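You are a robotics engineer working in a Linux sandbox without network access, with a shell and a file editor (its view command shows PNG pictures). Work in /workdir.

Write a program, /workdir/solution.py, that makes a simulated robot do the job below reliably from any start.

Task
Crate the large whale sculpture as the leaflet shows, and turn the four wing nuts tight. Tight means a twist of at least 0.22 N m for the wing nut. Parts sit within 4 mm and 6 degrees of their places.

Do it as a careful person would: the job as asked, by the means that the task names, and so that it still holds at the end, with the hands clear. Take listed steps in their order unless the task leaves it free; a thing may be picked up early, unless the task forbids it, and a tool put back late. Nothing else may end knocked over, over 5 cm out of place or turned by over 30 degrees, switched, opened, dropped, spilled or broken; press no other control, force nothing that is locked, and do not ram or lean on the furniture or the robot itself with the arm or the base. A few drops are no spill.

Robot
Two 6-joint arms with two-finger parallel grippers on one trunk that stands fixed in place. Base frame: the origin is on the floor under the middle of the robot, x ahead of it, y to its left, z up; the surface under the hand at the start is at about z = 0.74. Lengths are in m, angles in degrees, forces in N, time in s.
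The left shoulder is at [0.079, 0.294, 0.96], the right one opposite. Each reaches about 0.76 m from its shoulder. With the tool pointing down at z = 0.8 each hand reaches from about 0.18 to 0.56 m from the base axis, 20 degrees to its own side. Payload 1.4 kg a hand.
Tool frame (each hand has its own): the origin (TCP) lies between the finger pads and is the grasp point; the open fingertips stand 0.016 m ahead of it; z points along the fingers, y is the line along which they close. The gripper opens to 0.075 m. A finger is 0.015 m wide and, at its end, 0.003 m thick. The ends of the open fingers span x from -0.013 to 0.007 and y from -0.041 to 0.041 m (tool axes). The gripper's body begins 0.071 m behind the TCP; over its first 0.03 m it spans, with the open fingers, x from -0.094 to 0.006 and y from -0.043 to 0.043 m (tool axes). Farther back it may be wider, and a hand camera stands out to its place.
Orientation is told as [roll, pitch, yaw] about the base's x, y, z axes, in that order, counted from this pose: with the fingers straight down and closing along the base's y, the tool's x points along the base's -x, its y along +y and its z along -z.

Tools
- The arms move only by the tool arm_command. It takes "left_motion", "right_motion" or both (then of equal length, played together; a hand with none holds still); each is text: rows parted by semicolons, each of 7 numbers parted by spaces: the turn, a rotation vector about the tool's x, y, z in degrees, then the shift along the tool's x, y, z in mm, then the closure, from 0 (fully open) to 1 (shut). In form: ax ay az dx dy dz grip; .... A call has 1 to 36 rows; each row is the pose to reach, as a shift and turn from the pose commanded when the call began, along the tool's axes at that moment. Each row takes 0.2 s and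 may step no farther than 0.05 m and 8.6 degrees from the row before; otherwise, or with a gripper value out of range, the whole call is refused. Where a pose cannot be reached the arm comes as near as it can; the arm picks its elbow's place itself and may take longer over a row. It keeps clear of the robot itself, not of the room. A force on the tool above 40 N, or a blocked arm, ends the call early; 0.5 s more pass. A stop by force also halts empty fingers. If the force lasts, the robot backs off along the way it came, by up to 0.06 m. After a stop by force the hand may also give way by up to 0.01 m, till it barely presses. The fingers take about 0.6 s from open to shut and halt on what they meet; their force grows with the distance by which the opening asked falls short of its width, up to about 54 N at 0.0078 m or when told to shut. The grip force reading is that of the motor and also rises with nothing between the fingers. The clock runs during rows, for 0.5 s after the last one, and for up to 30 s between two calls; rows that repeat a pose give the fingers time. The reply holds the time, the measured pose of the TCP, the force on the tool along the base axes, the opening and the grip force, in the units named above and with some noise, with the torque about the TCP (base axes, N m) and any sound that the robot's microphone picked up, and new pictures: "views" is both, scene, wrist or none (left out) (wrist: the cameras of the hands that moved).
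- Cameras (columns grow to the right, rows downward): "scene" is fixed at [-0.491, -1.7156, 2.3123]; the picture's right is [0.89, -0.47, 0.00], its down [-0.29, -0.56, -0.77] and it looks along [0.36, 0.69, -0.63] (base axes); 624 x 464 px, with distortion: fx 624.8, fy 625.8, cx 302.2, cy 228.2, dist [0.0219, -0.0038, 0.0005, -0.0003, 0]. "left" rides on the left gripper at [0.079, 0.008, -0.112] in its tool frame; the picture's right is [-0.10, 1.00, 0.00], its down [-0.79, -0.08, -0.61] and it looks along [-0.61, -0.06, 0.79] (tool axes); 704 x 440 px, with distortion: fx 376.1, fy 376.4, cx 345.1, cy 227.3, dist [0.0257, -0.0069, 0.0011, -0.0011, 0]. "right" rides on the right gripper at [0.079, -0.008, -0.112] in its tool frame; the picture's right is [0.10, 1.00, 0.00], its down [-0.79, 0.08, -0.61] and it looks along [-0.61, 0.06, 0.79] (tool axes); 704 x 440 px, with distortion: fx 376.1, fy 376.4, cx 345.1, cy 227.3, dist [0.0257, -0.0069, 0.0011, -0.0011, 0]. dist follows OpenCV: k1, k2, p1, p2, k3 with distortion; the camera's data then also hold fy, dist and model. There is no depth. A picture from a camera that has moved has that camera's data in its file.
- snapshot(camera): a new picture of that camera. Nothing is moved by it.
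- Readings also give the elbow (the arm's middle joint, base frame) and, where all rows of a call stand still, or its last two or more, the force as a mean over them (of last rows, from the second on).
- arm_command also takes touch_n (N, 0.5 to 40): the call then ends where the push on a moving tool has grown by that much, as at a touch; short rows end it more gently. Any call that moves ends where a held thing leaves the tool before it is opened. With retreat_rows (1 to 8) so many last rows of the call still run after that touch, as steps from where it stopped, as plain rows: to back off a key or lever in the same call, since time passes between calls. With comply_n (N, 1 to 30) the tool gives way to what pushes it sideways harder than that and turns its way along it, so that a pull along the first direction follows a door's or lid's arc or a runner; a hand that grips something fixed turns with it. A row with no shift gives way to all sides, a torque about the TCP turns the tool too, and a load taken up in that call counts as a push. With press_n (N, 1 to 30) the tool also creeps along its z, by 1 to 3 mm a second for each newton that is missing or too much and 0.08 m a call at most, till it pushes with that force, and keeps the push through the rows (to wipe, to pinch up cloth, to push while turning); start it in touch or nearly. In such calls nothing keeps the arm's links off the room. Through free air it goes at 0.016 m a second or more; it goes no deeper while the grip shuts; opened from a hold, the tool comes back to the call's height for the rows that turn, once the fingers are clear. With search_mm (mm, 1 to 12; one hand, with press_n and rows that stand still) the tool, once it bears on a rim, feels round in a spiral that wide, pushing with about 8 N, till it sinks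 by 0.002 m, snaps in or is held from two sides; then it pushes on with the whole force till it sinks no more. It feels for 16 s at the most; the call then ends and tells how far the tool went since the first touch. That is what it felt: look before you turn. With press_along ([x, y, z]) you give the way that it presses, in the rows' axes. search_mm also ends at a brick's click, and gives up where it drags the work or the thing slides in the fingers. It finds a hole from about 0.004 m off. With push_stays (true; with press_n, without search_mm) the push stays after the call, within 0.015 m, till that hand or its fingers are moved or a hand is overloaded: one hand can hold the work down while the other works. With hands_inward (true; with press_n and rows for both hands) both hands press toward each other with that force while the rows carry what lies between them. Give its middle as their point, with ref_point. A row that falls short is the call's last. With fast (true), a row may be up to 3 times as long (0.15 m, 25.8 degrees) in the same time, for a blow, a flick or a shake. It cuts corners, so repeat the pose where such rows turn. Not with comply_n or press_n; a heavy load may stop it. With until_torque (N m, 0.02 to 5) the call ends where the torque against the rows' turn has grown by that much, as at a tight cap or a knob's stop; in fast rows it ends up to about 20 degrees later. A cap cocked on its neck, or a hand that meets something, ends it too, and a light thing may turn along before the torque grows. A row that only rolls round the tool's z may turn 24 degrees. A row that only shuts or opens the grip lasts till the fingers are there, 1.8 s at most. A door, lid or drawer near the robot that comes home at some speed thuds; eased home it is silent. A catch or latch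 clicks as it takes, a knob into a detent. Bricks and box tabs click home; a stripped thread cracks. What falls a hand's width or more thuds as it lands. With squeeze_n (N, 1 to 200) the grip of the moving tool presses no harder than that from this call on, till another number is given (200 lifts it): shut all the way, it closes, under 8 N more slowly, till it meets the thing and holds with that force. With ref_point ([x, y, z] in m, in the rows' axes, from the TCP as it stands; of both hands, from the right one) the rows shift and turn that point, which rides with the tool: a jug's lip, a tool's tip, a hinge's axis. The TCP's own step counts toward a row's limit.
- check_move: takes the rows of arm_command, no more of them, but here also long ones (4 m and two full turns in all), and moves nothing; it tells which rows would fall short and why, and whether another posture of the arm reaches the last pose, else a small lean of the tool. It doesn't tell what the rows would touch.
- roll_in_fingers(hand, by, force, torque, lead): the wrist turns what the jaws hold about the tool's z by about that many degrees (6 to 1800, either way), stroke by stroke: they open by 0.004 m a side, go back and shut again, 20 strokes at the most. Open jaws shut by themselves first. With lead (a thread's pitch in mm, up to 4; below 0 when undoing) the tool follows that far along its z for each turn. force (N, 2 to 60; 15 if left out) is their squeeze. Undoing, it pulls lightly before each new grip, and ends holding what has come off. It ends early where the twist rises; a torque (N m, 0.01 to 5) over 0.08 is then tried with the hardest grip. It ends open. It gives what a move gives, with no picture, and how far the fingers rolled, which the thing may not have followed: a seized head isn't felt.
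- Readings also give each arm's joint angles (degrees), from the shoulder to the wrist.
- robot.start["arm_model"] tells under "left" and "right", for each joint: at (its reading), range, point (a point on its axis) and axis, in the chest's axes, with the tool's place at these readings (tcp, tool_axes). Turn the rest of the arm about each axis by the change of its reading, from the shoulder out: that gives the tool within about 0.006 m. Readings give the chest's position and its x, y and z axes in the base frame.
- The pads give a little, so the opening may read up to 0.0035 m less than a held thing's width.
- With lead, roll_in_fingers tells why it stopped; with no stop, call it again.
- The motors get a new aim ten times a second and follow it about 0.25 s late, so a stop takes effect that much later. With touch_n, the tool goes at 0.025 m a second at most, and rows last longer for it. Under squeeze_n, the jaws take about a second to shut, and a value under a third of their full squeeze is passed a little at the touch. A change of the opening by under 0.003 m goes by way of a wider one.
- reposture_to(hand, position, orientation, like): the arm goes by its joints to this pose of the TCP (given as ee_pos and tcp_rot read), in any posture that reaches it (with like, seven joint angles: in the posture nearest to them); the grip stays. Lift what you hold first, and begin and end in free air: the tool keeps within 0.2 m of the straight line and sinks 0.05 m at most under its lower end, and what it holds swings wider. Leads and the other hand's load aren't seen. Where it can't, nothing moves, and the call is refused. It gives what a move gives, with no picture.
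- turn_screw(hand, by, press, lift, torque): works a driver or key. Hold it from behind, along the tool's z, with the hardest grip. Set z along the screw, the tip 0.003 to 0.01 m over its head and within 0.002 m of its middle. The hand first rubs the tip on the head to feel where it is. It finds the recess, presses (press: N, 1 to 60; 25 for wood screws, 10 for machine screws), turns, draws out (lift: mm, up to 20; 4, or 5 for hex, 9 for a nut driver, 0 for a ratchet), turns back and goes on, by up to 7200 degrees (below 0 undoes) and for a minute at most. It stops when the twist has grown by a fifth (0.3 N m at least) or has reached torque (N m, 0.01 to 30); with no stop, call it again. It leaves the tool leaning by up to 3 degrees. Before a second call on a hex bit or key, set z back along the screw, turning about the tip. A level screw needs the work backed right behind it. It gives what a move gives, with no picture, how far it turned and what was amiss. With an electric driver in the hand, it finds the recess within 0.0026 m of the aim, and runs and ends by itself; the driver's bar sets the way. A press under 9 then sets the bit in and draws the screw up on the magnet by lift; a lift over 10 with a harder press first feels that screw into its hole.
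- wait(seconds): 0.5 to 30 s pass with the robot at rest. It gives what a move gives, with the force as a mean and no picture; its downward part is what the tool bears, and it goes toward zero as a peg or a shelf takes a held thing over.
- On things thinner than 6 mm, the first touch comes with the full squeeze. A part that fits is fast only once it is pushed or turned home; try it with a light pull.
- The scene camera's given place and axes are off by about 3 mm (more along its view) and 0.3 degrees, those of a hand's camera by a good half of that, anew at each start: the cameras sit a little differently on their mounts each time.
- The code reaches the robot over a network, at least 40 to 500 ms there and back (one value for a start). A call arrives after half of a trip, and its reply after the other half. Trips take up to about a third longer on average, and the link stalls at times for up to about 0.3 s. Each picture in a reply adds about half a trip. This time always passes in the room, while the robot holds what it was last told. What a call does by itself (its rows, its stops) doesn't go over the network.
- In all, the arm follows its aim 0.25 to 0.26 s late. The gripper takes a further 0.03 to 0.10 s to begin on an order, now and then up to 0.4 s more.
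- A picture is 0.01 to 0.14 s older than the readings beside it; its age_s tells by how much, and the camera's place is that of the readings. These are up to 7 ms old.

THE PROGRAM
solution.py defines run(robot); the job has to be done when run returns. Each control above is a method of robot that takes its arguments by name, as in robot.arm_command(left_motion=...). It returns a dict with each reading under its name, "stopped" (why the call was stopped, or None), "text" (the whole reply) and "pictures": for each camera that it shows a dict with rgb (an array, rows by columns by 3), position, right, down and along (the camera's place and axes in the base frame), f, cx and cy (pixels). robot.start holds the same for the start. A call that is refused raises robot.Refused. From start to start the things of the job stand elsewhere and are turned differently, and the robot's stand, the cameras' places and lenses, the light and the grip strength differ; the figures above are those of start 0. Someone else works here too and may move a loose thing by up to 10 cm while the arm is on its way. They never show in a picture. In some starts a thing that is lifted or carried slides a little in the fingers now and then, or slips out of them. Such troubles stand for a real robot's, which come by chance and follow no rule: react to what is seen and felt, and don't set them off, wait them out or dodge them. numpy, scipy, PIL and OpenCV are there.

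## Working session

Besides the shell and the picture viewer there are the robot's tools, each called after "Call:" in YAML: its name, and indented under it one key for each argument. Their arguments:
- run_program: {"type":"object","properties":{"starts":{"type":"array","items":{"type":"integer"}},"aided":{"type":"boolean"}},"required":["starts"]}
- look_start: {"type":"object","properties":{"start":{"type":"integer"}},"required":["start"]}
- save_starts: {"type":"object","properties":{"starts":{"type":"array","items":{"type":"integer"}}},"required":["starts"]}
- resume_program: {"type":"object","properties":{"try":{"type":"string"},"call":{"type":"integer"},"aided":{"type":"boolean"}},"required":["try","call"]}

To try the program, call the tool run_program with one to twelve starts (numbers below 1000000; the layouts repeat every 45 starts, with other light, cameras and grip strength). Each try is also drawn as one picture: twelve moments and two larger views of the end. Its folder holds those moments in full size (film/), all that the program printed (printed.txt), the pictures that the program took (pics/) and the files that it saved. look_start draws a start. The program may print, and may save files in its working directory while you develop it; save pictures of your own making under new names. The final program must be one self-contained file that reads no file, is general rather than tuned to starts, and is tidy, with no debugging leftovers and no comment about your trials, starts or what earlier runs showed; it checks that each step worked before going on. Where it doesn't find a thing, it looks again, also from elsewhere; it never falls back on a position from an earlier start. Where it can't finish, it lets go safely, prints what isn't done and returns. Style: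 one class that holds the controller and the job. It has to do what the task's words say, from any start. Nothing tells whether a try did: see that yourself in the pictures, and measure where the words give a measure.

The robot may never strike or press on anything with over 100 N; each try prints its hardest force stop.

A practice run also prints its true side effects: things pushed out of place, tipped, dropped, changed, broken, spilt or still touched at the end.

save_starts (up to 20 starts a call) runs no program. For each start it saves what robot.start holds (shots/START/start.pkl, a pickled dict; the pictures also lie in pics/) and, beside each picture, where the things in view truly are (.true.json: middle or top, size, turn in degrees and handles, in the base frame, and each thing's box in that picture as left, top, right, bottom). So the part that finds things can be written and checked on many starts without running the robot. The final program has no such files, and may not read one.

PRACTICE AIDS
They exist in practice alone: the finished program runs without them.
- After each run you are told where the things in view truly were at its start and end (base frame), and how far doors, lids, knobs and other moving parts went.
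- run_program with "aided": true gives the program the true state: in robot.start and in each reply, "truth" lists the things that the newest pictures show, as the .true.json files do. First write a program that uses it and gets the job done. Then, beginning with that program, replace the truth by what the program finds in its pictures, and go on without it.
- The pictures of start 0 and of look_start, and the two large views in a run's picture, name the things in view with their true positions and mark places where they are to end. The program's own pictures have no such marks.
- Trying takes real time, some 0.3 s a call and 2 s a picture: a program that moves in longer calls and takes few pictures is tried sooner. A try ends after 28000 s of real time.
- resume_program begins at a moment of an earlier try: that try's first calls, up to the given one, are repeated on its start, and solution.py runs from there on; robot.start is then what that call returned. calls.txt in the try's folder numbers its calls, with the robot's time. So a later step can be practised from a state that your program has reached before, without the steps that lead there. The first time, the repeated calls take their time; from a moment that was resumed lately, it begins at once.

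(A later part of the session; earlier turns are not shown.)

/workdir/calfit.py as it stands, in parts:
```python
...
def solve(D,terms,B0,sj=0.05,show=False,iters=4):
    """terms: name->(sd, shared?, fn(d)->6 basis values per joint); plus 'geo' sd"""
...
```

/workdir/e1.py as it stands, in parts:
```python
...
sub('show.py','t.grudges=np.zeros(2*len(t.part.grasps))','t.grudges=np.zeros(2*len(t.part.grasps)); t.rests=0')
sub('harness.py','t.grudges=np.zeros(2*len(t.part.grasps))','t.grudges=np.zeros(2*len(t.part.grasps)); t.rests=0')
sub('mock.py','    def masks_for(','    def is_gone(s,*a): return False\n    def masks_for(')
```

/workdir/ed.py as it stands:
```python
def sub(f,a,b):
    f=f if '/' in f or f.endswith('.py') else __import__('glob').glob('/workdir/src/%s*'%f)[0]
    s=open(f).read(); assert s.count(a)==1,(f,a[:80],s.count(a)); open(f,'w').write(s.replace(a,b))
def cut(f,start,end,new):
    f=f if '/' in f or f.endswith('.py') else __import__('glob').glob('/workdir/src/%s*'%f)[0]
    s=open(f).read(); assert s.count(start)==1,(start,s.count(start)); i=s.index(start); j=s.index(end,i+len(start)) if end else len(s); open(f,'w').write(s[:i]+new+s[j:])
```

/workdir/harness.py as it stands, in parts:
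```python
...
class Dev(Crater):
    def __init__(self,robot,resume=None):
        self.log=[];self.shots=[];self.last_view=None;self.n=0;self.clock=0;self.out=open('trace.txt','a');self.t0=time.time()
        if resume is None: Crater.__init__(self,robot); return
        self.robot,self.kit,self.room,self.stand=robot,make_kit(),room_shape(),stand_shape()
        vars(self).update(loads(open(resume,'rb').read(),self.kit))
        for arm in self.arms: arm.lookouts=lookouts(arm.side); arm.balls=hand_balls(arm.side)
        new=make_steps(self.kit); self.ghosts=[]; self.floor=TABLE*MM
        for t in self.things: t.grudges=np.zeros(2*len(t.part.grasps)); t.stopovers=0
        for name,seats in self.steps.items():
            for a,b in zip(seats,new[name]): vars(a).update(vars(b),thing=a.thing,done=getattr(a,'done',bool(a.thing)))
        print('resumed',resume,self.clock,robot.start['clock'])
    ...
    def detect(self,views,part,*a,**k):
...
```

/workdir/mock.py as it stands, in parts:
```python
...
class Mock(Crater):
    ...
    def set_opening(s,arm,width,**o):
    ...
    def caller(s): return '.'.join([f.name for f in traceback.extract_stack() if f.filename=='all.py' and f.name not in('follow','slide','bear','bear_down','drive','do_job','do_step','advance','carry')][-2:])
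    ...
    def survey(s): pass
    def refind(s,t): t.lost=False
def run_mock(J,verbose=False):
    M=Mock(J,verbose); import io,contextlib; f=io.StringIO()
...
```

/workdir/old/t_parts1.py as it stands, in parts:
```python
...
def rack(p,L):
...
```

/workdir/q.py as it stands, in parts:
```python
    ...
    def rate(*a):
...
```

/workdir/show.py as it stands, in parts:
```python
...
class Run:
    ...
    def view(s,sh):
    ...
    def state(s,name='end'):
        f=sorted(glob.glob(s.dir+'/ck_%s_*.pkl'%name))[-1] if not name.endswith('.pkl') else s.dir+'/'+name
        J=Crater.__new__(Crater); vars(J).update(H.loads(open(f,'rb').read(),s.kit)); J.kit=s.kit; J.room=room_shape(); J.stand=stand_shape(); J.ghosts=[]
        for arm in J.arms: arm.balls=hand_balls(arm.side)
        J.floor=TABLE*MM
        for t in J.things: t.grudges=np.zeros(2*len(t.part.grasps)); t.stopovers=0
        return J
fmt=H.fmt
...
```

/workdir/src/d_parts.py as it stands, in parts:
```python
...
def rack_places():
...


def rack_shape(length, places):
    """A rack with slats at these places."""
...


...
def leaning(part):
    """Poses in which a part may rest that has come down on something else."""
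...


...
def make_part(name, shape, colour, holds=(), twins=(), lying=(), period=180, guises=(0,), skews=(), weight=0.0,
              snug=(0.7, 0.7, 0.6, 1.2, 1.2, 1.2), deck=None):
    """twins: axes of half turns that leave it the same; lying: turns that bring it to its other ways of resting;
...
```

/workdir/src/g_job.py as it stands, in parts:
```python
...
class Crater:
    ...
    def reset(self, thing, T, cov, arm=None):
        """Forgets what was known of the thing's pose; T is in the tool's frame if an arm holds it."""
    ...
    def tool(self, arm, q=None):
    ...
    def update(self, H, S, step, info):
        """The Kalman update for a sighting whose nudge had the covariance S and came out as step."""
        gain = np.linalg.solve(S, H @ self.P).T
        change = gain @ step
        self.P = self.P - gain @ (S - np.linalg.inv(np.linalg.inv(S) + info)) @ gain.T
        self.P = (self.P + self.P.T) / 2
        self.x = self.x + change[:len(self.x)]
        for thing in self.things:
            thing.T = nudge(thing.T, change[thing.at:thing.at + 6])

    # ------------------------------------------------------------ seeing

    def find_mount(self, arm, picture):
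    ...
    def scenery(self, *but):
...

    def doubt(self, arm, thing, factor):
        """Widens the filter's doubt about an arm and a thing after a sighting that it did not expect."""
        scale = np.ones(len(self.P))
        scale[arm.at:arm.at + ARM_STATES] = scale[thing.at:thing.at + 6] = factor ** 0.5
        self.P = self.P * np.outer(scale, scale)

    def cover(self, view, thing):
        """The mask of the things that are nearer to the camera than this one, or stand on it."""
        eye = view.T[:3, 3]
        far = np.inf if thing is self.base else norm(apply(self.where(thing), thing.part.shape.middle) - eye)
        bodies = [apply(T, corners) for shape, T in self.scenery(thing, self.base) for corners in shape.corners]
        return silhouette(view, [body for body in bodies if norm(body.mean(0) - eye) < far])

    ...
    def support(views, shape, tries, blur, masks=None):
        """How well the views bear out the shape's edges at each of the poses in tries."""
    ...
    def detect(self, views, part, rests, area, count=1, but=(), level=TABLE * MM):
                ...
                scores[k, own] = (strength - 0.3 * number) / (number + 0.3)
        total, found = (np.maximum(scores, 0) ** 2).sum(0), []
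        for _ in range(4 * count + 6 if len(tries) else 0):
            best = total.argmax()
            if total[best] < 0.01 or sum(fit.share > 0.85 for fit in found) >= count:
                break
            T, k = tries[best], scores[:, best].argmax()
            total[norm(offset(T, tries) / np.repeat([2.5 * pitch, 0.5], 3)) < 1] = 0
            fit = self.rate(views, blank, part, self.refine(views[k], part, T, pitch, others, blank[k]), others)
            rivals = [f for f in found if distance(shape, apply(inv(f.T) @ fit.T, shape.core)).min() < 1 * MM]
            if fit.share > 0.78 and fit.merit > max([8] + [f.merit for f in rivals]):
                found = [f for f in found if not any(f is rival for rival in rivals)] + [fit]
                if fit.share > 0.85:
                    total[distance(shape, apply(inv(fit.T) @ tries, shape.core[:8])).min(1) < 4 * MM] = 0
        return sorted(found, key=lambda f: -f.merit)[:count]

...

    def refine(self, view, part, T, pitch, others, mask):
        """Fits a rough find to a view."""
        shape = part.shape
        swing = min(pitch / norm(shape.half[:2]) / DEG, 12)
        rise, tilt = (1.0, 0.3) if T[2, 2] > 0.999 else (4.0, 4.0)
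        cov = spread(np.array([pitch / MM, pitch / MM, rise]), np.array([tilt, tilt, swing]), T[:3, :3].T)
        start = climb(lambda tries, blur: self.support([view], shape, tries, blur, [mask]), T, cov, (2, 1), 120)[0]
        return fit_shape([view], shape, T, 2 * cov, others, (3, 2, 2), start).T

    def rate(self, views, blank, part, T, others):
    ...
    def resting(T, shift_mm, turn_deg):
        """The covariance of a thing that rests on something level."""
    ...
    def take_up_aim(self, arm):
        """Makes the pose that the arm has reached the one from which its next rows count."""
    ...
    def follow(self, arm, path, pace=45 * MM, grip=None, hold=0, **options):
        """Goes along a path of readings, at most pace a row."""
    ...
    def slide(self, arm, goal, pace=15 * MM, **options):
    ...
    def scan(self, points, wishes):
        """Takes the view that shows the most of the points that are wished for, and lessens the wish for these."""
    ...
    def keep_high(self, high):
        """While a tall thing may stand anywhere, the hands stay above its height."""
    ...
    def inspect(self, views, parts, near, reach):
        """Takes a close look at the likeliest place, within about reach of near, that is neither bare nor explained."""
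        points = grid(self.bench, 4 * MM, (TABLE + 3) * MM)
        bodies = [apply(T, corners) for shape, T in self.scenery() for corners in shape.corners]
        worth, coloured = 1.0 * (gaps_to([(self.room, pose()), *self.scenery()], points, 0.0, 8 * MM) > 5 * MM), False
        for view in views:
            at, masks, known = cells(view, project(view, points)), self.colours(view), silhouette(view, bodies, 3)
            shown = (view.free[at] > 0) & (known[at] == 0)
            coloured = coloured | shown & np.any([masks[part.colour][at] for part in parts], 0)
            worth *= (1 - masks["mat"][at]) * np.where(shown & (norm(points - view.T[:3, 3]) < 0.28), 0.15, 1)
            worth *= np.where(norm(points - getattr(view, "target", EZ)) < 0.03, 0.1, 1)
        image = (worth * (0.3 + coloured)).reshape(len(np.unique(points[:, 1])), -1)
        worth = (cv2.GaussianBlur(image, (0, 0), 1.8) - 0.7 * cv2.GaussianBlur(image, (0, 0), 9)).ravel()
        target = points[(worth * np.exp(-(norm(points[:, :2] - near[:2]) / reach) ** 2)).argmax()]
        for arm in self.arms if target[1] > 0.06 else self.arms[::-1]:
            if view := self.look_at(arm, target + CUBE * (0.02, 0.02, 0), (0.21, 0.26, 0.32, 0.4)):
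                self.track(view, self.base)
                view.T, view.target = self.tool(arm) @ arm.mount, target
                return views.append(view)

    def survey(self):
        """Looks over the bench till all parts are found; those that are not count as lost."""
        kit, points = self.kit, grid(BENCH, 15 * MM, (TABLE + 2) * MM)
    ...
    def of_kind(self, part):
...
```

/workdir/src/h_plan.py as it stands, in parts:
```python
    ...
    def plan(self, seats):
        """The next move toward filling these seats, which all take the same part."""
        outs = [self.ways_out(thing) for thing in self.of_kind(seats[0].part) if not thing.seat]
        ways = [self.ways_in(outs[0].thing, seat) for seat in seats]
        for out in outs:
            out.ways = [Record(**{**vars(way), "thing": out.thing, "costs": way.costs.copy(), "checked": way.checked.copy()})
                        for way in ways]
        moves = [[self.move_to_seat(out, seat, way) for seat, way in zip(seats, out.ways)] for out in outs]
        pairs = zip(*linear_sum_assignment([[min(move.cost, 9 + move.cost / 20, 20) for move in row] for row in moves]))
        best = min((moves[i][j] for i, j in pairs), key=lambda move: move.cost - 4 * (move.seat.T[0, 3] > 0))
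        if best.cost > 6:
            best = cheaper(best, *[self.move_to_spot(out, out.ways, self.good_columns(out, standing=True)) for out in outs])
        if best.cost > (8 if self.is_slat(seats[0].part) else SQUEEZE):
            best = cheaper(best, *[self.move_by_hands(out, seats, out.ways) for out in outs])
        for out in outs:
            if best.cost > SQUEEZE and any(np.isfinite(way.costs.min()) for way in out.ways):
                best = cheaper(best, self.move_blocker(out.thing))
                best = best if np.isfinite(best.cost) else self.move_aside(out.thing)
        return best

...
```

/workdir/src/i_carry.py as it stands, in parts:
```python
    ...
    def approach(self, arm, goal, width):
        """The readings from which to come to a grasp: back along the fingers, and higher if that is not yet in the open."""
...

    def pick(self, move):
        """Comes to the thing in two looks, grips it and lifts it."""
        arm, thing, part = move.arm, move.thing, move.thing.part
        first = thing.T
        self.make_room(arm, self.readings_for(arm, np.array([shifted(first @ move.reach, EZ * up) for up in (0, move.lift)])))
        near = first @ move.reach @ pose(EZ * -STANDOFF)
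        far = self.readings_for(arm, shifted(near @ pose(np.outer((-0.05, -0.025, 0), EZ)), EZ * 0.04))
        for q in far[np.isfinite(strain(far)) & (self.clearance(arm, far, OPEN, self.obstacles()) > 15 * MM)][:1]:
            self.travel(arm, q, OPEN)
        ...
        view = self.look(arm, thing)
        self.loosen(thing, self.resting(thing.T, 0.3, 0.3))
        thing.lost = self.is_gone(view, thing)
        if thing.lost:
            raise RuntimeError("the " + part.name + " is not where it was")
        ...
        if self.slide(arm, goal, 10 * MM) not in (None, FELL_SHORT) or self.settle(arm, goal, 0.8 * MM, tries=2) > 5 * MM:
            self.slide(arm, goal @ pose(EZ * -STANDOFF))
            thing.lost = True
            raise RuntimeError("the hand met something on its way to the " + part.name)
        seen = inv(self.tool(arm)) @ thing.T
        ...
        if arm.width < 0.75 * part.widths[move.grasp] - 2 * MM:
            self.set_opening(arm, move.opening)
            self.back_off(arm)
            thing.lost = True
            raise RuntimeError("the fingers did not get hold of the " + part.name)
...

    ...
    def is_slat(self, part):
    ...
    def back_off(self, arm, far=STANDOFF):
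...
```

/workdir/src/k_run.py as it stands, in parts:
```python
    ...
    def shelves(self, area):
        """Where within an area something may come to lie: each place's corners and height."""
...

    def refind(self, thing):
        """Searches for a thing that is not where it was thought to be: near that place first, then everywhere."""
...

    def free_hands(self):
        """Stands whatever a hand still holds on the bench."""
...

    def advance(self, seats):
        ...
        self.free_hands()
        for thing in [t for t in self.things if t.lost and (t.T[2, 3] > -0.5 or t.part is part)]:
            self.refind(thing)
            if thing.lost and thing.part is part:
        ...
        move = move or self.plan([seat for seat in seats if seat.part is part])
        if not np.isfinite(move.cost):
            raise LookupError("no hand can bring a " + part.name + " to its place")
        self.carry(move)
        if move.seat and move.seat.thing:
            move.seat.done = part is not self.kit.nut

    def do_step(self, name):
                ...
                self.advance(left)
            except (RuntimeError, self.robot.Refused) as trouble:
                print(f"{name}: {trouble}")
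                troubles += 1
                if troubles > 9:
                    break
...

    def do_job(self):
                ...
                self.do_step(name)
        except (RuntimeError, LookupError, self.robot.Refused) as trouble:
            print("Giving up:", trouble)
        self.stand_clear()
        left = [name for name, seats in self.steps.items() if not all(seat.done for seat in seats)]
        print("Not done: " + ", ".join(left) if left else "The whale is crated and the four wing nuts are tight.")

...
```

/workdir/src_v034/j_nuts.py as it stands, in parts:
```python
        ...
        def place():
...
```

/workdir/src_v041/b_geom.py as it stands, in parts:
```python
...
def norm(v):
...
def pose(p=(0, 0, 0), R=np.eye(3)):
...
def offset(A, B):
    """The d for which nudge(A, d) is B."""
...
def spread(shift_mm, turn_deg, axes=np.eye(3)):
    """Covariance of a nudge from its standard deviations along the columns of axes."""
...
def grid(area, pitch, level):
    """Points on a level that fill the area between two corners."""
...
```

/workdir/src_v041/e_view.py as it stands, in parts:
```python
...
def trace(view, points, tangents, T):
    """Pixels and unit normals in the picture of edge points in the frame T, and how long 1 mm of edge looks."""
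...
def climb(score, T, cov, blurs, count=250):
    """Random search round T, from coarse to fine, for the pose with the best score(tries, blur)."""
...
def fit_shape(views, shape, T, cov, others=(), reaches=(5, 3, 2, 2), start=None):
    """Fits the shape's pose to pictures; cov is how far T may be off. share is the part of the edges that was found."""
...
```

View /workdir/tmp/whale.png

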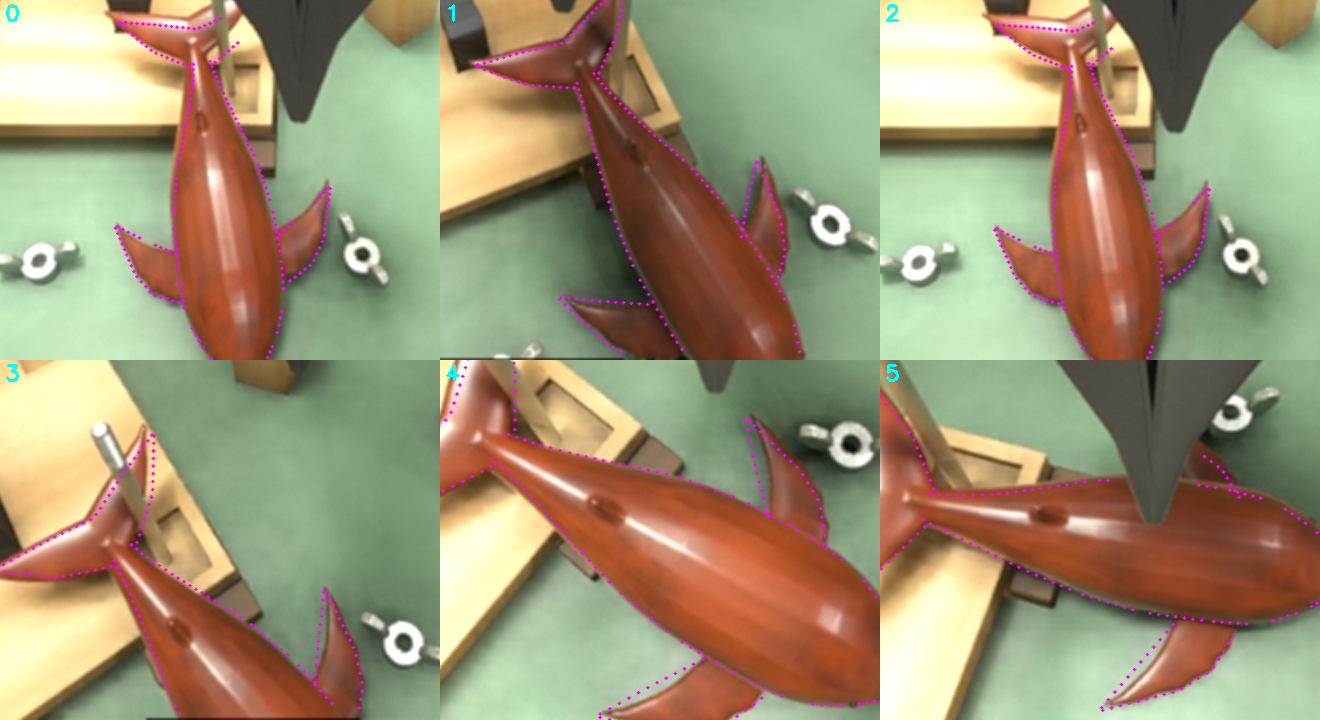

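```bash
cd /workdir && cat > e7.py <<'E'
from ed import *
sub('g_','''            fit = self.rate(views, blank, part, self.refine(views[k], part, T, pitch, others, blank[k]), others)
''','''            fits = [self.refine(views[k:k + 1], part, T, pitch, others, blank[k:k + 1])]
            if len(rests) > len(part.rests):
                fits.append(self.refine(views, part, fits[0], pitch, others, blank))
            fit = max((self.rate(views, blank, part, T, others) for T in fits), key=lambda f: f.merit)
''')
sub('g_','''    def refine(self, view, part, T, pitch, others, mask):
        """Fits a rough find to a view."""''','''    def refine(self, views, part, T, pitch, others, masks):
        """Fits a rough find to some views."""''')
sub('g_','''        start = climb(lambda tries, blur: self.support([view], shape, tries, blur, [mask]), T, cov, (2, 1), 120)[0]
        return fit_shape([view], shape, T, 2 * cov, others, (3, 2, 2), start).T
''','''        blurs, reaches = ((2, 1), (3, 2, 2)) if len(views) == 1 else ((4, 3, 2), (6, 5, 4, 3))
        start = climb(lambda tries, blur: self.support(views, shape, tries, blur, masks), T, cov, blurs, 120)[0]
        return fit_shape(views, shape, T, 2 * cov, others, reaches, start).T
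''')
E
python e7.py; python q.py
```

```text
041_start134 [93, 95, 97, 99, 102, 105, 108, 111, 113, 115]
    (-115.2 72.9 -3.6|92.7 -22.3 -90.8) 0.9 215
    (-115.4 72.4 -5.3|91.2 -23.9 -90.8) 0.94 240
29.6s [('(-115.4 72.4 -5.3|91.2 -23.9 -90.8)', np.float64(0.94), 240)]
041_start170 [139, 141, 143, 145, 147, 149]
    (-105.0 -115.6 -23.1|1.5 9.6 -169.0) 0.67 66
    (-105.5 -116.0 -16.4|5.8 14.6 -168.0) 0.82 223
    (-110.6 -113.2 -3.3|-3.9 21.1 -167.9) 0.54 -58
    (-107.1 -115.7 -10.8|5.0 22.3 -167.1) 0.68 78
    (-114.7 -116.4 9.5|168.6 3.4 -163.5) 0.47 -78
    (-110.5 -116.6 2.7|172.8 7.0 -166.5) 0.52 -46
    (-110.5 -110.8 14.5|-160.7 5.8 -171.0) 0.58 -15
    (-110.3 -114.1 -2.6|-161.9 3.4 -170.4) 0.61 5
    (-116.3 -114.3 27.2|-174.3 17.6 -169.2) 0.57 -34
    (-116.9 -115.3 23.2|-177.5 18.3 -167.5) 0.63 27
    (-109.0 -117.9 -28.6|4.1 -11.7 -172.2) 0.66 32
    (-105.7 -116.5 -20.7|5.8 7.1 -168.9) 0.76 154
    (-107.7 -119.2 -12.8|15.0 12.2 -168.3) 0.61 6
    (-106.1 -115.9 -15.6|6.8 17.4 -166.9) 0.72 125
    (-120.7 -124.4 26.3|158.3 23.3 -166.8) 0.59 -13
    (-119.1 -127.0 23.0|148.9 23.5 -167.0) 0.59 -10
    (-105.4 -127.0 27.8|149.7 3.5 -177.5) 0.42 -159
    (-107.3 -127.1 19.9|145.1 5.4 -172.0) 0.6 -1
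    (-116.2 -112.3 3.5|-15.8 5.0 -166.4) 0.46 -128
    (-109.7 -113.1 -10.8|-3.5 9.2 -167.7) 0.67 71
19.0s [('(-105.5 -116.0 -16.4|5.8 14.6 -168.0)', np.float64(0.82), 223)]
```

```bash
cd /workdir && cat > e8.py <<'E'
from ed import *
sub('g_','if len(rests) > len(part.rests):','if T[2, 2] < 0.999:')
cut('k_','''    def refind(self, thing):''','''    def free_hands''','''    def refind(self, thing, reaches=(0.14, 0.2, 0.3, 1.0, 1.0)):
        """Searches for a thing that is not where it was thought to be, near that place first. Gives the views that it took."""
        points, part = grid(self.bench, 15 * MM, (TABLE + 2) * MM), thing.part
        was, views = thing.T[:3, 3].copy(), []
        self.reset(thing, pose(-EZ), spread(1, 1))
        wishes = np.exp(-(norm(points[:, :2] - was[:2]) / 0.11) ** 2)
        for reach in reaches:
            self.keep_high(part is not self.kit.nut)
            views += [self.scan(points, wishes) for _ in range(2 if reach < 1 else 3)]
            targets = [self.inspect(views, [part], was, reach) for _ in range(0 if reach < 0.2 else 2)]
            self.keep_high(False)
            area = np.clip(was[:2] + [[-reach], [reach]], *self.bench + [[-0.015], [0.015]])
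            found = [fit for rests in (part.rests[:1], part.rests[1:]) if rests
                     for within, level in self.shelves(area) for fit in self.detect(views, part, rests, within, level=level)]
            for target in targets if len(part.grasps) else ():
                if all(fit.share < 0.85 for fit in found):
                    around = np.array([[-1], [1]]) * (0.6 * norm(part.shape.half) + 15 * MM)
                    found += self.detect(views, part, leaning(part), target[:2] + around)
            best = max(found, key=lambda fit: fit.merit, default=None)
            if best and (targets or best.share > 0.85):
                self.reset(thing, best.T, self.resting(best.T, 3, 2) + spread(1, 2) * (best.T[2, 2] < 0.999))
                thing.lost = False
                break
            wishes = wishes + 0.3 * (norm(points[:, :2] - was[:2]) < 1.5 * reach)
        return views

    def refind_rack(self, rack):
        """Finds a rack anew together with the slats in it; one that is not in its slot then counts as lost by itself."""
        slats, empty, was = [thing for thing in self.things if thing.rack is rack], rack.part, rack.T
        shape = rack_shape(2 * empty.shape.half[0] / MM, [slat.place for slat in slats])
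        rack.part, rack.lost = make_part(empty.name, shape, "wood", period=360), True
        for slat in slats:
            self.reset(slat, pose(-EZ), spread(1, 1))
        try:
            views = self.refind(rack, (0.14, 0.2))
        finally:
            self.reset(rack, was if rack.lost else rack.T, self.resting(was, 3, 2))
            rack.part, rack.lost = empty, False
            for slat in slats:
                self.reset(slat, rack.T @ slat.place, self.resting(rack.T, 3, 1))
        for slat in slats:
            fit = self.rate(views, [view.free for view in views], slat.part, slat.T, self.scenery(slat))
            slat.lost = fit.share < 0.6
            slat.rack = None if slat.lost else rack

''')
sub('k_','''        for thing in [t for t in self.things if t.lost and (t.T[2, 3] > -0.5 or t.part is part)]:
''','''        for thing in self.things:
            if thing.lost and thing.rack:
                self.refind_rack(thing.rack)
        for thing in [t for t in self.things if t.lost and (t.T[2, 3] > -0.5 or t.part is part)]:
''')
sub('g_','''                view.T, view.target = self.tool(arm) @ arm.mount, target
                return views.append(view)
''','''                view.T, view.target = self.tool(arm) @ arm.mount, target
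                views.append(view)
                break
        return target
''')
sub('g_','''that is neither bare nor explained."""''','''that is neither bare nor explained.
        Adds the view to the others and gives the place."""''')
sub('i_','''            self.slide(arm, goal @ pose(EZ * -STANDOFF))
            thing.lost = True
''','''            self.withdraw(arm, goal)
            thing.lost = True
''')
sub('i_','''            self.set_opening(arm, move.opening)
            self.back_off(arm)
''','''            self.set_opening(arm, move.opening)
            self.withdraw(arm, goal)
''')
sub('i_','''    def pick(self, move):''','''    def withdraw(self, arm, goal):
        """Leaves a grasp that came to nothing by the way that led to it."""
        self.slide(arm, goal @ pose(EZ * -STANDOFF), 10 * MM)
        self.follow(arm, self.approach(arm, goal, arm.width), 10 * MM)

    def pick(self, move):''')
sub('show.py','for t in J.things: t.grudges=np.zeros(2*len(t.part.grasps)); t.stopovers=0','for t in J.things: t.grudges=np.zeros(2*len(t.part.grasps)); t.stopovers=0; t.rack=getattr(t,"rack",None)')
sub('harness.py','t.stopovers=0','t.stopovers=0; t.rack=getattr(t,"rack",None)')
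sub('mock.py',"def refind(s,t): t.lost=False","def refind(s,t): t.lost=False\n    def take_up_aim(s,arm): s.out.append('AIM@'+s.caller())")
E
python e8.py; grep -h "MOVE short" runs/04[01]_*/trace.txt runs/039_*/trace.txt | awk '{print $(NF-13),$(NF-14),$(NF-12),$(NF-11)}' | grep -o "[lr][0-9]*[^ ]*:[0-9.]*" | grep -v "^[lr]\(0\|6\|12\|18\|24\|30\|36\)/" | sort | uniq -c | sort -k2 | awk '{printf "%s(%s) ",$2,$1}'
```

```text
l25/24:0.7(1) l42/42:0.4(1) l54/54v16:2.4(1) l54/54v56:5.0(2) l54><41,86/0:4.3(1) l54><41,86/0:4.4(1) l54><41,92/6:4.5(1) l60/60v16:4.0(1) l60/60v34L:6.6(1) r54/54v56:5.0(1) r54/54v56:5.2(1) 
```

```bash
cd /workdir && grep "MOVE short" runs/04[01]_*/trace.txt runs/039_*/trace.txt | sed 's/runs.//; s/.trace.txt:[^M]*MOVE short slat//; s/|[^)]*)/)/g; s/pinch.*to//' | grep -v "[lr]\(0\|6\|12\|18\|24\|30\|36\)/" | cut -c1-100 | grep -v "><"; grep -h "MOVE short" runs/04[01]_*/trace.txt runs/039_*/trace.txt | grep -o "><.*:[0-9.]*" | cut -d: -f2 | sort -n | tr '\n' ' '
```

```text
040_start116 (-14.8 367.8 -20.5) r54/54v31:4.9  (0.0 -118.0 44.0)
040_start116 (-14.8 367.8 -20.5) r54/54v31:7.4  (0.0 -118.0 44.0)
040_start119 (-55.2 394.2 -21.2) r54/54v56:5.0  (0.0 -118.0 0.0)
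040_start119 (-61.1 427.7 -21.2) r60/60v16:4.8  (0.0 -118.0 44.0)
040_start119 (-61.1 427.7 -21.2) r60/60v31:7.3  (0.0 -118.0 44.0)
040_start120 (-87.3 490.4 -20.2) l60/60v34L:5.6  (0.0 -118.0 44.0)
040_start121 (-44.1 404.5 -20.1) r60/60v56:5.8  (0.0 -118.0 0.0)
040_start121 (-54.1 437.2 -19.9) r60/60v31:5.0  (0.0 -118.0 44.0)
040_start124 (-70.5 408.5 -20.3) l60/60v56:5.3  (0.0 -118.0 0.0)
040_start124 (-51.3 473.6 -20.4) l60/60v16:4.0  (0.0 -118.0 44.0)
041_start126 (2.1 429.2 -20.0) l25/24:0.7  (0.0 118.0 0.0)
041_start126 (20.8 401.2 -20.1) r54/54v56:5.2  (0.0 -118.0 0.0)
041_start126 (-17.5 456.2 -20.2) r54/54v31:6.3  (0.0 -118.0 44.0)
041_start131 (-59.6 442.2 -19.0) l48/48v38:5.8  (0.0 -118.0 0.0)
041_start132 (-24.1 455.9 -20.3) l54/54v56:5.0  (0.0 -118.0 0.0)
041_start132 (-37.0 422.1 -20.1) l54/54:2.9  (0.0 -118.0 44.0)
041_start165 (-91.3 455.4 -20.6) l60/60v34L:6.6  (0.0 -118.0 44.0)
039_start102 (-19.4 404.3 -18.7) l42/42v38:3.4  (0.0 118.0 0.0)
039_start102 (-16.0 371.4 -19.2) r60/60v56:5.4  (0.0 -118.0 0.0)
039_start102 (-22.0 438.7 -18.9) l42/42:0.4  (0.0 118.0 44.0)
039_start104 (32.9 473.3 -19.9) l54/54v56:5.0  (0.0 -118.0 0.0)
039_start104 (29.9 439.4 -20.2) l54/54v16:2.4  (0.0 -118.0 44.0)
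039_start107 (-22.5 387.7 -16.8) l60/60v56:5.6  (0.0 -118.0 0.0)
039_start107 (-42.9 452.4 -16.5) l60/60v16:4.1  (0.0 -118.0 44.0)
039_start108 (-7.0 405.1 -19.7) l60/60v78L:7.9  (0.0 -118.0 0.0)
039_start108 (-20.7 505.2 -19.9) l60/60v34L:5.5  (0.0 -118.0 44.0)
039_start109 (-68.4 396.3 -20.5) r42/42v38:4.2  (0.0 -118.0 0.0)
039_start110 (-2.4 371.1 -19.7) r42/42v38:4.1  (0.0 -118.0 0.0)
039_start110 (-9.6 402.8 -19.6) r48/48v16:2.8  (0.0 -118.0 44.0)
4.0 4.0 4.2 4.2 4.2 4.2 4.2 4.2 4.2 4.3 4.3 4.3 4.3 4.3 4.3 4.4 4.4 4.4 4.4 4.4 4.4 4.4 4.5 4.5 4.5 4.5 4.6 4.6 4.6 4.8 4.8 4.8 5.1 38.8 40.9 
```

```bash
cd /workdir && python - <<'E'
from ed import *
sub('h_','if best.cost > (8 if self.is_slat(seats[0].part) else SQUEEZE):','if best.cost > (4.4 if self.is_slat(seats[0].part) else SQUEEZE):')
E
(python mock.py "[4,'041_start170','041_start128']" v > tmp/m1.txt 2>&1 &) ; grep -n "TROUBLE\|MOVE short" runs/041_start126/trace.txt runs/041_start127/trace.txt | cut -c1-150; ls runs/041_start126/ck_s*
```

```text
runs/041_start126/trace.txt:367:[272 598] MOVE short slat (2.1 429.2 -20.0|-0.0 -0.5 34.9) l25/24:0.7 pinch [ 0.  0. 30.] to (0.0 118.0 0.0|0.0 0.0 0.
runs/041_start126/trace.txt:406:[294 647] MOVE short slat (20.8 401.2 -20.1|-0.0 -0.4 34.9) r54/54v56:5.2 pinch [ 0.  0. 30.] to (0.0 -118.0 0.0|0.0 0
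runs/041_start126/trace.txt:540:[375 834] MOVE short slat (-36.8 484.5 -20.2|0.0 -0.3 34.8) l24/24:0.1 pinch [ 0.  0. 30.] to (0.0 118.0 44.0|0.0 0.0 
runs/041_start126/trace.txt:576:[397 880] MOVE short slat (-17.5 456.2 -20.2|-0.0 -0.3 34.4) r54/54v31:6.3 pinch [-28.   0.  30.] to (0.0 -118.0 44.0|
runs/041_start126/trace.txt:578:[400 894] TROUBLE RuntimeError('the short slat is not where it was') carry
runs/041_start126/trace.txt:585:[405 909] TROUBLE LookupError('no hand can bring a short slat to its place') advance
runs/041_start127/trace.txt:405:[279 630] MOVE short slat (-24.0 416.5 -20.8|0.4 -0.1 30.5) l24/24:0.7 pinch [ 0.  0. 30.] to (0.0 118.0 0.0|0.0 0.0 0
runs/041_start127/trace.txt:444:[301 683] TROUBLE RuntimeError('the left arm was stopped with the short slat') dip
runs/041_start127/trace.txt:452:[310 699] MOVE short slat (-41.9 445.4 -20.5|0.4 -0.1 30.4) l24/24:0.8 pinch [ 0.  0. 30.] to (0.0 118.0 0.0|0.0 0.0 0
runs/041_start127/trace.txt:462:[319 714] TROUBLE RuntimeError('the hand met something on its way to the short slat') carry
runs/041_start127/trace.txt:470:[325 728] MOVE short slat (-76.5 504.4 -20.0|0.4 -0.1 30.3) l24/24:0.8 pinch [ 0.  0. 30.] to (0.0 118.0 0.0|0.0 0.0 0
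runs/041_start127/trace.txt:478:[334 747] TROUBLE RuntimeError('the hand met something on its way to the short slat') carry
runs/041_start127/trace.txt:485:[339 756] MOVE short slat (-59.0 475.1 -20.2|0.4 -0.1 30.3) l24/24:2.1 pinch [ 0.  0. 30.] to (0.0 118.0 0.0|0.0 0.0 0
runs/041_start127/trace.txt:494:[348 774] TROUBLE RuntimeError('the hand met something on its way to the short slat') carry
runs/041_start127/trace.txt:501:[353 784] MOVE short slat (-51.2 446.0 -10.9|-1.3 0.2 29.9) l6/6:2.7 pinch [-28.   0.  30.] to (0.0 118.0 0.0|0.0 0.0 
runs/041_start127/trace.txt:509:[357 795] TROUBLE RuntimeError('the short slat is not where it was') carry
runs/041_start127/trace.txt:519:[363 806] MOVE short slat (24.6 376.6 -25.9|0.1 -0.1 29.6) l6/6:2.7 pinch [-28.   0.  30.] to (0.0 118.0 0.0|0.0 0.0 0
runs/041_start127/trace.txt:558:[386 856] MOVE short slat (-43.3 444.7 -10.9|-0.8 -0.3 30.1) l18><77,56/30:4.8 pinch [14.  0. 30.] to (0.0 -118.0 0.0|
runs/041_start127/trace.txt:677:[457 1026] TROUBLE RuntimeError('something near the long slat has moved') carry
runs/041_start127/trace.txt:718:[484 1099] MOVE short slat (-26.2 411.6 -10.9|85.8 2.1 -150.4) l5R><63,27/12:40.9 pinch [-28.   0.  22.] to (0.0 118.0
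runs/041_start127/trace.txt:724:[495 1128] TROUBLE RuntimeError('the fingers did not get hold of the short slat') carry
runs/041_start127/trace.txt:735:[501 1142] MOVE short slat (-62.0 473.6 -5.1|82.5 1.9 27.0) l8R><51,54/6:38.8 pinch [-28.   0.  22.] to (0.0 118.0 44.
runs/041_start127/trace.txt:739:[505 1166] TROUBLE RuntimeError('the short slat is not where it was') carry
runs/041_start127/trace.txt:745:[510 1175] TROUBLE LookupError('no hand can bring a short slat to its place') advance
runs/041_start126/ck_shor_294.pkl
runs/041_start126/ck_shor_318.pkl
runs/041_start126/ck_shor_397.pkl
runs/041_start126/ck_shor_400.pkl
runs/041_start126/ck_shor_405.pkl
runs/041_start126/ck_survey_35.pkl
```

```bash
cd /workdir && cat > q.py <<'E'
from show import *
import sim,glob
for name,ck,hi in (('041_start126',400,405),('041_start127',319,325),('041_start127',348,353),('041_start127',357,363)):
    R=Run(name,sim.KIT); J=R.state('ck_shor_%d.pkl'%ck); kit=J.kit
    rack=J.of_kind(kit.racks['short'][1])[0]
    for t in J.of_kind(kit.short):
        d=[norm(offset(rack.T@p,t.T)[:3]) for p in rack_places()]
        if min(d)<0.02: t.rack,t.place=rack,rack_places()[np.argmin(d)]
    views=[R.view(s) for s in R.shots if ck<s['n']<=hi]
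    for v in views: v.arm=J.left if v.sh['arm']=='left' else J.right
    it=iter(views*9)
    J.scan=lambda *a: next(it)
    J.inspect=lambda *a: np.zeros(3)
    print(name,ck,[v.sh['n'] for v in views],'rack',fmt(rack.T),[(fmt(t.T),t.lost) for t in J.things if t.rack])
    d0=J.detect
    def det(*a,**k):
        F=d0(*a,**k); print('     detect',[(fmt(f.T),round(f.share,2),round(f.merit)) for f in F]); return F
    J.detect=det
    r0=J.rate
    def rate(v,b,part,*a):
        f=r0(v,b,part,*a)
        if part is kit.short: print('     rate',round(f.share,2),round(f.merit))
        return f
    J.rate=rate
    t=time.process_time(); sl=[t for t in J.things if t.rack]; J.refind_rack(rack)
    print('  -> %.0fs'%(time.process_time()-t),fmt(rack.T),[(fmt(t.T),t.lost) for t in sl])
E
python q.py; cat tmp/m1.txt
```

```text
041_start126 400 [403, 405] rack (-8.9 443.4 -26.1|-0.0 -0.5 35.0) [('(-17.5 456.2 -20.2|-0.0 -0.3 34.4)', np.True_)]
     detect [('(9.4 421.9 -26.7|1.0 -0.1 45.1)', np.float64(0.81), 88)]
     detect []
     detect [('(9.4 421.9 -26.8|1.0 -0.1 45.1)', np.float64(0.81), 178)]
     detect []
     rate 0.9 102
  -> 6s (9.4 421.9 -26.8|1.0 -0.1 45.1) [('(-2.6 433.8 -20.4|1.0 -0.1 45.1)', np.False_)]
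041_start127 319 [323, 325] rack (-52.1 460.8 -26.5|0.5 -0.1 30.7) [('(-42.0 445.6 -20.5|0.2 -0.1 30.2)', True), ('(-59.1 475.0 -20.3|0.4 -0.1 30.3)', False), ('(-76.5 504.4 -20.0|0.4 -0.1 30.3)', False)]
     detect [('(-49.2 460.9 -26.5|0.4 0.0 30.3)', np.float64(0.81), 139)]
     detect [('(-49.1 460.9 -26.5|0.4 -0.3 30.2)', np.float64(0.81), 277)]
     detect []
     rate 0.85 73
     rate 0.94 113
     rate 0.91 98
  -> 5s (-49.1 460.9 -26.5|0.4 -0.3 30.2) [('(-40.6 446.2 -20.6|0.4 -0.3 30.2)', np.False_), ('(-57.7 475.6 -20.4|0.4 -0.3 30.2)', np.False_), ('(-74.8 505.0 -20.2|0.4 -0.3 30.2)', np.False_)]
041_start127 348 [351, 353] rack (-52.1 460.8 -26.5|0.5 -0.1 30.7) [('(-51.2 446.0 -10.9|-1.3 0.2 29.9)', False), ('(-58.2 475.7 -19.9|0.3 -0.1 30.2)', True), ('(-52.2 467.5 -10.7|94.3 0.8 -148.4)', False)]
     detect [('(-48.6 461.3 -26.1|0.2 -0.3 30.3)', np.float64(0.82), 153)]
     detect [('(-48.6 461.3 -26.0|0.2 -0.2 30.3)', np.float64(0.82), 303)]
     detect []
     rate 0.86 77
     rate 0.96 117
     rate 0.96 117
  -> 5s (-48.6 461.3 -26.0|0.2 -0.2 30.3) [('(-40.0 446.6 -20.1|0.2 -0.2 30.3)', np.False_), ('(-57.2 475.9 -20.0|0.2 -0.2 30.3)', np.False_), ('(-57.2 475.9 -20.0|0.2 -0.2 30.3)', np.False_)]
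041_start127 357 [361, 363] rack (-52.1 460.8 -26.5|0.5 -0.1 30.7) [('(-46.0 447.6 -10.9|-1.3 0.5 30.1)', np.True_), ('(-52.6 467.2 -10.8|94.3 0.8 -149.4)', False)]
     detect []
     detect []
     detect []
     rate 0.86 87
     rate 0.96 125
  -> 5s (-52.1 460.8 -26.5|0.5 -0.1 30.7) [('(-43.5 446.1 -20.6|0.5 -0.1 30.7)', np.False_), ('(-60.8 475.3 -20.3|0.5 -0.1 30.7)', np.False_)]
```

```bash
cd /workdir && python - <<'E'
from ed import *
sub('k_','''        if not np.isfinite(move.cost):
            raise LookupError(''','''        if not np.isfinite(move.cost):
            for thing in self.of_kind(part):
                thing.lost = not thing.seat
            raise LookupError(''')
sub('k_','''            except (RuntimeError, self.robot.Refused) as trouble:
                print(f"{name}: {trouble}")
                troubles += 1
''','''            except (RuntimeError, LookupError, self.robot.Refused) as trouble:
                print(f"{name}: {trouble}")
                troubles += 4 if isinstance(trouble, LookupError) else 1
''')
sub('k_','''                if troubles > 9:''','''                if troubles > 11:''')
E
sed -n '/^\[81 /,/^\[91 /p' runs/041_start134/trace.txt | cut -c1-170; cat tmp/m1.txt; cat > q.py <<'E'
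import glob,re,numpy as np
L=[]
for f in glob.glob('runs/04[01]_*/trace.txt'):
    seen=set()
    for l in open(f):
        m=re.match(r'\[(\d+) \d+\]   track (\w+) (.*?) ok share (\S+) seen (\d+) sur (\d+) \[(.*)\]',l)
        if m:
            v=np.array(m.group(7).split(),float)
            if int(m.group(1))>70 and np.linalg.norm(v[:3])>9: L.append((round(np.linalg.norm(v[:3])),f[5:17],l.strip()[:130]))
for x in sorted(L)[::-1][:30]: print(*x)
E
python q.py
```

```text
[81 194]   track right base ok share 0.97 seen 428 sur 3 [-0.53  0.69 -0.18 -0.01  0.01  0.04]
[81 194] search ['0.86/144', '0.86/144'] F [-1.  1. -0.] w 0.1
[81 194]   search cradle True [ 0.09 -0.19  0.28 -0.17  0.64  0.33]
[81 194] left [0.1 0.2 0.5] [-0.5 -0.2 57.3] F [ 2.  0. -0.] w 23.4
[81 194] MOVE cradle (187.7 69.0 -25.2|-0.1 0.1 38.8) l49s28R*:9.9 pinch [-24.   0.  28.] to (-165.0 -45.0 -25.7|0.0 0.0 -105.0)
[84 206]   track left base ok share 0.64 seen 122 sur 18 [ 27.9   32.21 -14.21   0.16  -1.27  -0.15]
[84 206]   track left cradle ok share 0.85 seen 127 sur 12 [-41.8  -10.5   13.52   0.66   0.74  -1.05]
[84 206]   track left cradle ok share 0.85 seen 127 sur 12 [-41.8  -10.5   13.52   0.66   0.74  -1.05]
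[85 207] settle 0.52 in 1
[87 210] settle 0.57 in 1
[88 212] grip w 14.7
[90 213]   track left base NO share 0.21 seen 78 sur 31 [0. 0. 0. 0. 0. 0.]
[90 213]   track left cradle ok share 0.87 seen 54 sur 11 [ 0.94  1.23  0.9  -0.74 -0.65 -0.3 ]
[91 222] STOPPED arm_command stopped in row 36 (left hand): the held thing left the tool; the commanded pose is now the measured one
4 OK 53s 673 
   cr:r0/0:1.2 
   cr:r48s12/48:3.9 
   wh:l38*:8.2 
   wh:l42/42:1.3 
   po:r24s12/24:2.7 
   po:r72/72:4.1 
   po:r48/48:1.2 
   po:l72/72:1.8 
   lo:l18/18:1.3 
   lo:r54/54v56:5.2 
   sh:l30/30:0.8 
   sh:l12><88,53/30:4.6 
   lo:r54/54:3.1 HIT-2arm@pick.travel 
   lo:l30/30:0.2 
   sh:l18/18:0.1 
   sh:l54><41,92/6:4.4 
   li:r36/36:1.2 
   nu:r24/24:2.4 
   nu:r48/48:2.6 
   nu:l0/0:1.1 
   nu:r18/18:1.4
45 041_start134 [84 206]   track left cradle ok share 0.85 seen 127 sur 12 [-41.8  -10.5   13.52   0.66   0.74  -1.05]
45 041_start134 [84 206]   track left cradle ok share 0.85 seen 127 sur 12 [-41.8  -10.5   13.52   0.66   0.74  -1.05]
45 041_start134 [84 206]   track left base ok share 0.64 seen 122 sur 18 [ 27.9   32.21 -14.21   0.16  -1.27  -0.15]
18 041_start134 [93 227]   track left base ok share 0.94 seen 248 sur 1 [13.72 -4.91 10.99  0.03  0.13 -0.27]
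17 041_start160 [261 577]   track right long slat ok share 0.88 seen 117 sur 19 [  2.08 -16.72   1.68   0.09  -0.09   0.04]
10 040_start115 [112 256]   track left whale ok share 0.94 seen 99 sur 6 [ 9.43  0.14  2.89  0.22 -0.39  0.2 ]
9 041_start131 [214 587]   track left short slat ok share 0.63 seen 22 sur 10 [ 5.6  -7.45  0.35  0.02  0.07  0.58]
```

```bash
cd /workdir && cat > q.py <<'E'
import glob,re,numpy as np
F=[];L=[]
for f in glob.glob('runs/04[01]_*/trace.txt')+glob.glob('runs/039_*/trace.txt'):
    seen=set()
    for l in open(f):
        m=re.match(r'\[(\d+) \d+\]   track (\w+) (.*?) ok share (\S+) seen (\d+) sur (\d+) \[(.*)\]',l)
        if m:
            v=np.array(m.group(7).split(),float); sh=float(m.group(4))
            if m.group(2) not in seen: seen.add(m.group(2)); F.append(sh)
            elif np.linalg.norm(v[:3])>4.5 and sh<0.76: L.append((round(np.linalg.norm(v[:3])),f[5:17],l.strip()[:130]))
print(sorted(F))
for x in sorted(L)[::-1][:30]: print(*x)
E
python q.py; sed -n '/^\[44 /,/^\[81 /p' runs/041_start134/trace.txt | grep "track left" | cut -c1-130 | head -20; grep "track left" runs/041_start134/trace.txt | head -8 | cut -c1-130
```

```text
[0.88, 0.88, 0.89, 0.9, 0.9, 0.9, 0.9, 0.9, 0.9, 0.91, 0.91, 0.91, 0.91, 0.91, 0.92, 0.92, 0.92, 0.92, 0.92, 0.92, 0.92, 0.92, 0.93, 0.93, 0.93, 0.93, 0.93, 0.93, 0.93, 0.93, 0.93, 0.93, 0.93, 0.93, 0.94, 0.94, 0.94, 0.94, 0.94, 0.94, 0.94, 0.94, 0.94, 0.95, 0.95, 0.95, 0.95, 0.95, 0.95, 0.95, 0.95, 0.96, 0.96, 0.96, 0.96, 0.96, 0.96, 0.96, 0.96, 0.96, 0.97, 0.97, 0.97, 0.97, 0.97, 0.97, 0.97, 0.98, 0.98, 0.98, 0.99, 0.99]
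45 041_start134 [84 206]   track left base ok share 0.64 seen 122 sur 18 [ 27.9   32.21 -14.21   0.16  -1.27  -0.15]
12 039_start107 [26 63]   track right base ok share 0.69 seen 46 sur 18 [  3.86 -11.25  -3.79  -0.59   0.    -0.08]
9 041_start131 [214 587]   track left short slat ok share 0.63 seen 22 sur 10 [ 5.6  -7.45  0.35  0.02  0.07  0.58]
8 040_start125 [928 2259]   track left base ok share 0.75 seen 204 sur 11 [ 2.4   7.5  -2.81  0.8  -0.26  0.09]
8 040_start125 [928 2259]   track left base ok share 0.75 seen 204 sur 11 [ 2.4   7.5  -2.81  0.8  -0.26  0.09]
8 040_start124 [482 1027]   track left post ok share 0.71 seen 16 sur 20 [ 3.41 -6.92  1.   -0.21  0.15 -0.14]
8 039_start102 [117 253]   track left whale ok share 0.66 seen 58 sur 15 [-7.09  0.39 -3.71 -2.55 -1.61  5.75]
7 040_start119 [98 241]   track left whale ok share 0.73 seen 133 sur 9 [ 2.6  -6.31 -0.17  0.06 -0.13  3.29]
6 041_start127 [327 736]   track left short slat ok share 0.62 seen 120 sur 5 [-3.69  5.23 -0.19 -0.1   0.01 -0.4 ]
5 041_start133 [68 185]   track right base ok share 0.75 seen 47 sur 22 [-0.68  2.8  -3.5  -0.1   0.16  0.26]
5 041_start132 [91 217]   track right whale ok share 0.72 seen 109 sur 10 [-4.25 -1.73  0.16 -1.13 -0.22  1.11]
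5 041_start127 [90 225]   track right whale ok share 0.70 seen 107 sur 12 [-4.69 -0.22 -1.4   0.22  0.    0.08]
5 040_start123 [327 726]   track left base ok share 0.74 seen 40 sur 4 [-2.54  2.69 -3.15  0.46  0.22 -0.13]
5 040_start121 [386 804]   track right base ok share 0.74 seen 27 sur 15 [-4.42  1.96 -1.31  0.1   0.52  0.17]
5 040_start115 [114 259]   track left whale ok share 0.65 seen 123 sur 7 [-1.11 -0.92 -4.29 -0.32 -0.24 -0.74]
5 039_start107 [15 34]   track left base ok share 0.72 seen 188 sur 9 [ 3.76 -3.41 -0.24 -0.35  0.58 -0.62]
5 039_start107 [15 34]   track left base ok share 0.72 seen 188 sur 9 [ 3.76 -3.41 -0.24 -0.35  0.58 -0.62]
[44 123]   track left base ok share 0.94 seen 272 sur 12 [-5.61  4.98  1.17 -0.31  0.46 -0.41]
[44 123]   track left base ok share 0.94 seen 272 sur 12 [-5.61  4.98  1.17 -0.31  0.46 -0.41]
[44 123]   track left cradle ok share 0.91 seen 117 sur 21 [-2.73 -8.79  0.82 -0.02 -0.35  1.4 ]
[58 151]   track left base ok share 0.93 seen 357 sur 1 [-1.17  1.27 -0.8   0.01  0.11 -0.2 ]
[59 152]   track left cradle ok share 0.93 seen 23 sur 0 [ 0.26  0.03 -0.45  0.02  0.28  0.04]
[61 159]   track left base ok share 0.94 seen 315 sur 3 [-0.27  0.19  0.04 -0.01 -0.   -0.13]
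[62 160]   track left cradle ok share 0.96 seen 31 sur 0 [ 0.07  0.05 -0.41  0.05  0.07  0.02]
[65 165]   track left base ok share 0.95 seen 354 sur 1 [-0.02 -0.02  0.05 -0.02 -0.01 -0.04]
[66 166]   track left cradle ok share 0.93 seen 20 sur 0 [-0.12 -0.05 -0.02 -0.03 -0.01 -0.06]
[68 173]   track left base ok share 0.96 seen 314 sur 20 [ 1.17  0.67  0.01 -0.02 -0.02  0.42]
[68 173]   track left base ok share 0.96 seen 314 sur 20 [ 1.17  0.67  0.01 -0.02 -0.02  0.42]
[69 174]   track left cradle ok share 0.99 seen 33 sur 0 [ 0.11  0.05 -0.38  0.08 -0.03  0.02]
[72 178]   track left base ok share 0.95 seen 330 sur 1 [-0.16  0.14 -0.04 -0.02  0.02  0.  ]
[73 179]   track left cradle ok share 0.93 seen 20 sur 0 [-0.14 -0.02 -0.11 -0.01  0.07 -0.02]
[75 186]   track left base ok share 0.95 seen 285 sur 10 [-0.92  0.17 -0.13  0.05  0.   -0.19]
[75 186]   track left base ok share 0.95 seen 285 sur 10 [-0.92  0.17 -0.13  0.05  0.   -0.19]
[76 188]   track left cradle ok share 0.94 seen 16 sur 0 [-0.03  0.   -0.11  0.    0.05 -0.  ]
[80 193]   track left base ok share 0.96 seen 343 sur 1 [ 0.01  0.1   0.08 -0.03 -0.01 -0.07]
[3 6]   track left base ok share 0.99 seen 562 sur 2 [33.57 -4.63 -3.64 -2.64  2.16  0.39]
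[15 33]   track left base ok share 0.98 seen 89 sur 2 [-4.38  3.92 -3.07  0.29  0.3  -0.06]
[27 62]   track left base ok share 0.97 seen 233 sur 4 [ 0.57 -3.91  3.75 -0.32 -0.18 -0.17]
[29 96]   track left cradle ok share 0.92 seen 110 sur 3 [ 6.8   5.45 -3.34  0.34 -0.46  0.16]
[29 96]   track left post ok share 0.96 seen 26 sur 2 [ 0.7   2.5  -1.66  0.36 -0.09  0.08]
[29 96]   track left cradle ok share 0.92 seen 140 sur 1 [-0.91  0.5  -0.33  0.    0.22  1.53]
[31 100]   track left base ok share 1.00 seen 15 sur 0 [-0.44 -0.54 -0.23  0.    0.04  0.03]
[31 100]   track left cradle ok share 0.93 seen 131 sur 4 [ 0.03  1.5   0.68 -0.61 -0.22  0.64]
```

```bash
cd /workdir && python - <<'E'
from ed import *
cut('g_','''    def doubt(self, arm, thing, factor):''','''    def cover''','''    def doubt(self, arm, thing, factor):
        """Widens the filter's doubt about an arm and a thing after a sighting that it did not expect, though not beyond
        the doubt about the arm that it began with."""
        scale, own = np.ones(len(self.P)), slice(arm.at, arm.at + ARM_STATES)
        scale[own] = scale[thing.at:thing.at + 6] = factor ** 0.5
        self.P = self.P * np.outer(scale, scale)
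        first = np.concatenate([sd for _, sd in ERRORS])
        first[ROOT][:3] = 0.1
        self.P -= self.P[:, own] @ np.linalg.solve(self.P[own, own] + np.diag(first ** 2) * factor / (factor - 1), self.P[own])

''')
E
cat tmp/m1.txt | tail -n +23 | tr -d '\n'; echo; (timeout 280 python mock.py "[36,37,38,44,35]" > tmp/m2.txt 2>&1 &); timeout 280 python mock.py "[6,12,20,26,29]" ; sleep 5; cat tmp/m2.txt
```

```text
041_start170 OK 52s 690    cr:r36/36:1.7    cr:r25s28/12:5.6    wh:l46s12R><46,53/47:49.0 HIT-3self@pick HIT-19arm@hand_over    po:r24/24:0.5    po:r36/36:0.3    po:r30/30:1.0    po:r48*:4.6    po:r66/66:1.4    lo:r12/12:0.8    lo:r36/36v75L:6.2 tamp-r    sh:l36/36v19:2.6    sh:l12><92,50/30:4.5    lo:r36/36v31L:4.0    lo:r24/24:0.1    sh:l36/36:0.2    sh:l54><52,80/6:4.4    li:r36/36:1.2    nu:r36/36:2.6    nu:l42/42:2.6    nu:r0/0:1.0    nu:r0/0:1.1
6 OK 72s 648 lo:r60/60v75L tamp-r
12 OK 50s 695 wh:r46R* HIT-3thing@pick lo:r42/42v75L tamp-r
20 OK 36s 645 cr:l30/30 nohelp
26 OK 49s 640
29 OK 34s 644
36 OK 67s 647 cr:l48s24/48 nohelp
37 OK 43s 641
38 OK 50s 691
44 OK 57s 711
```

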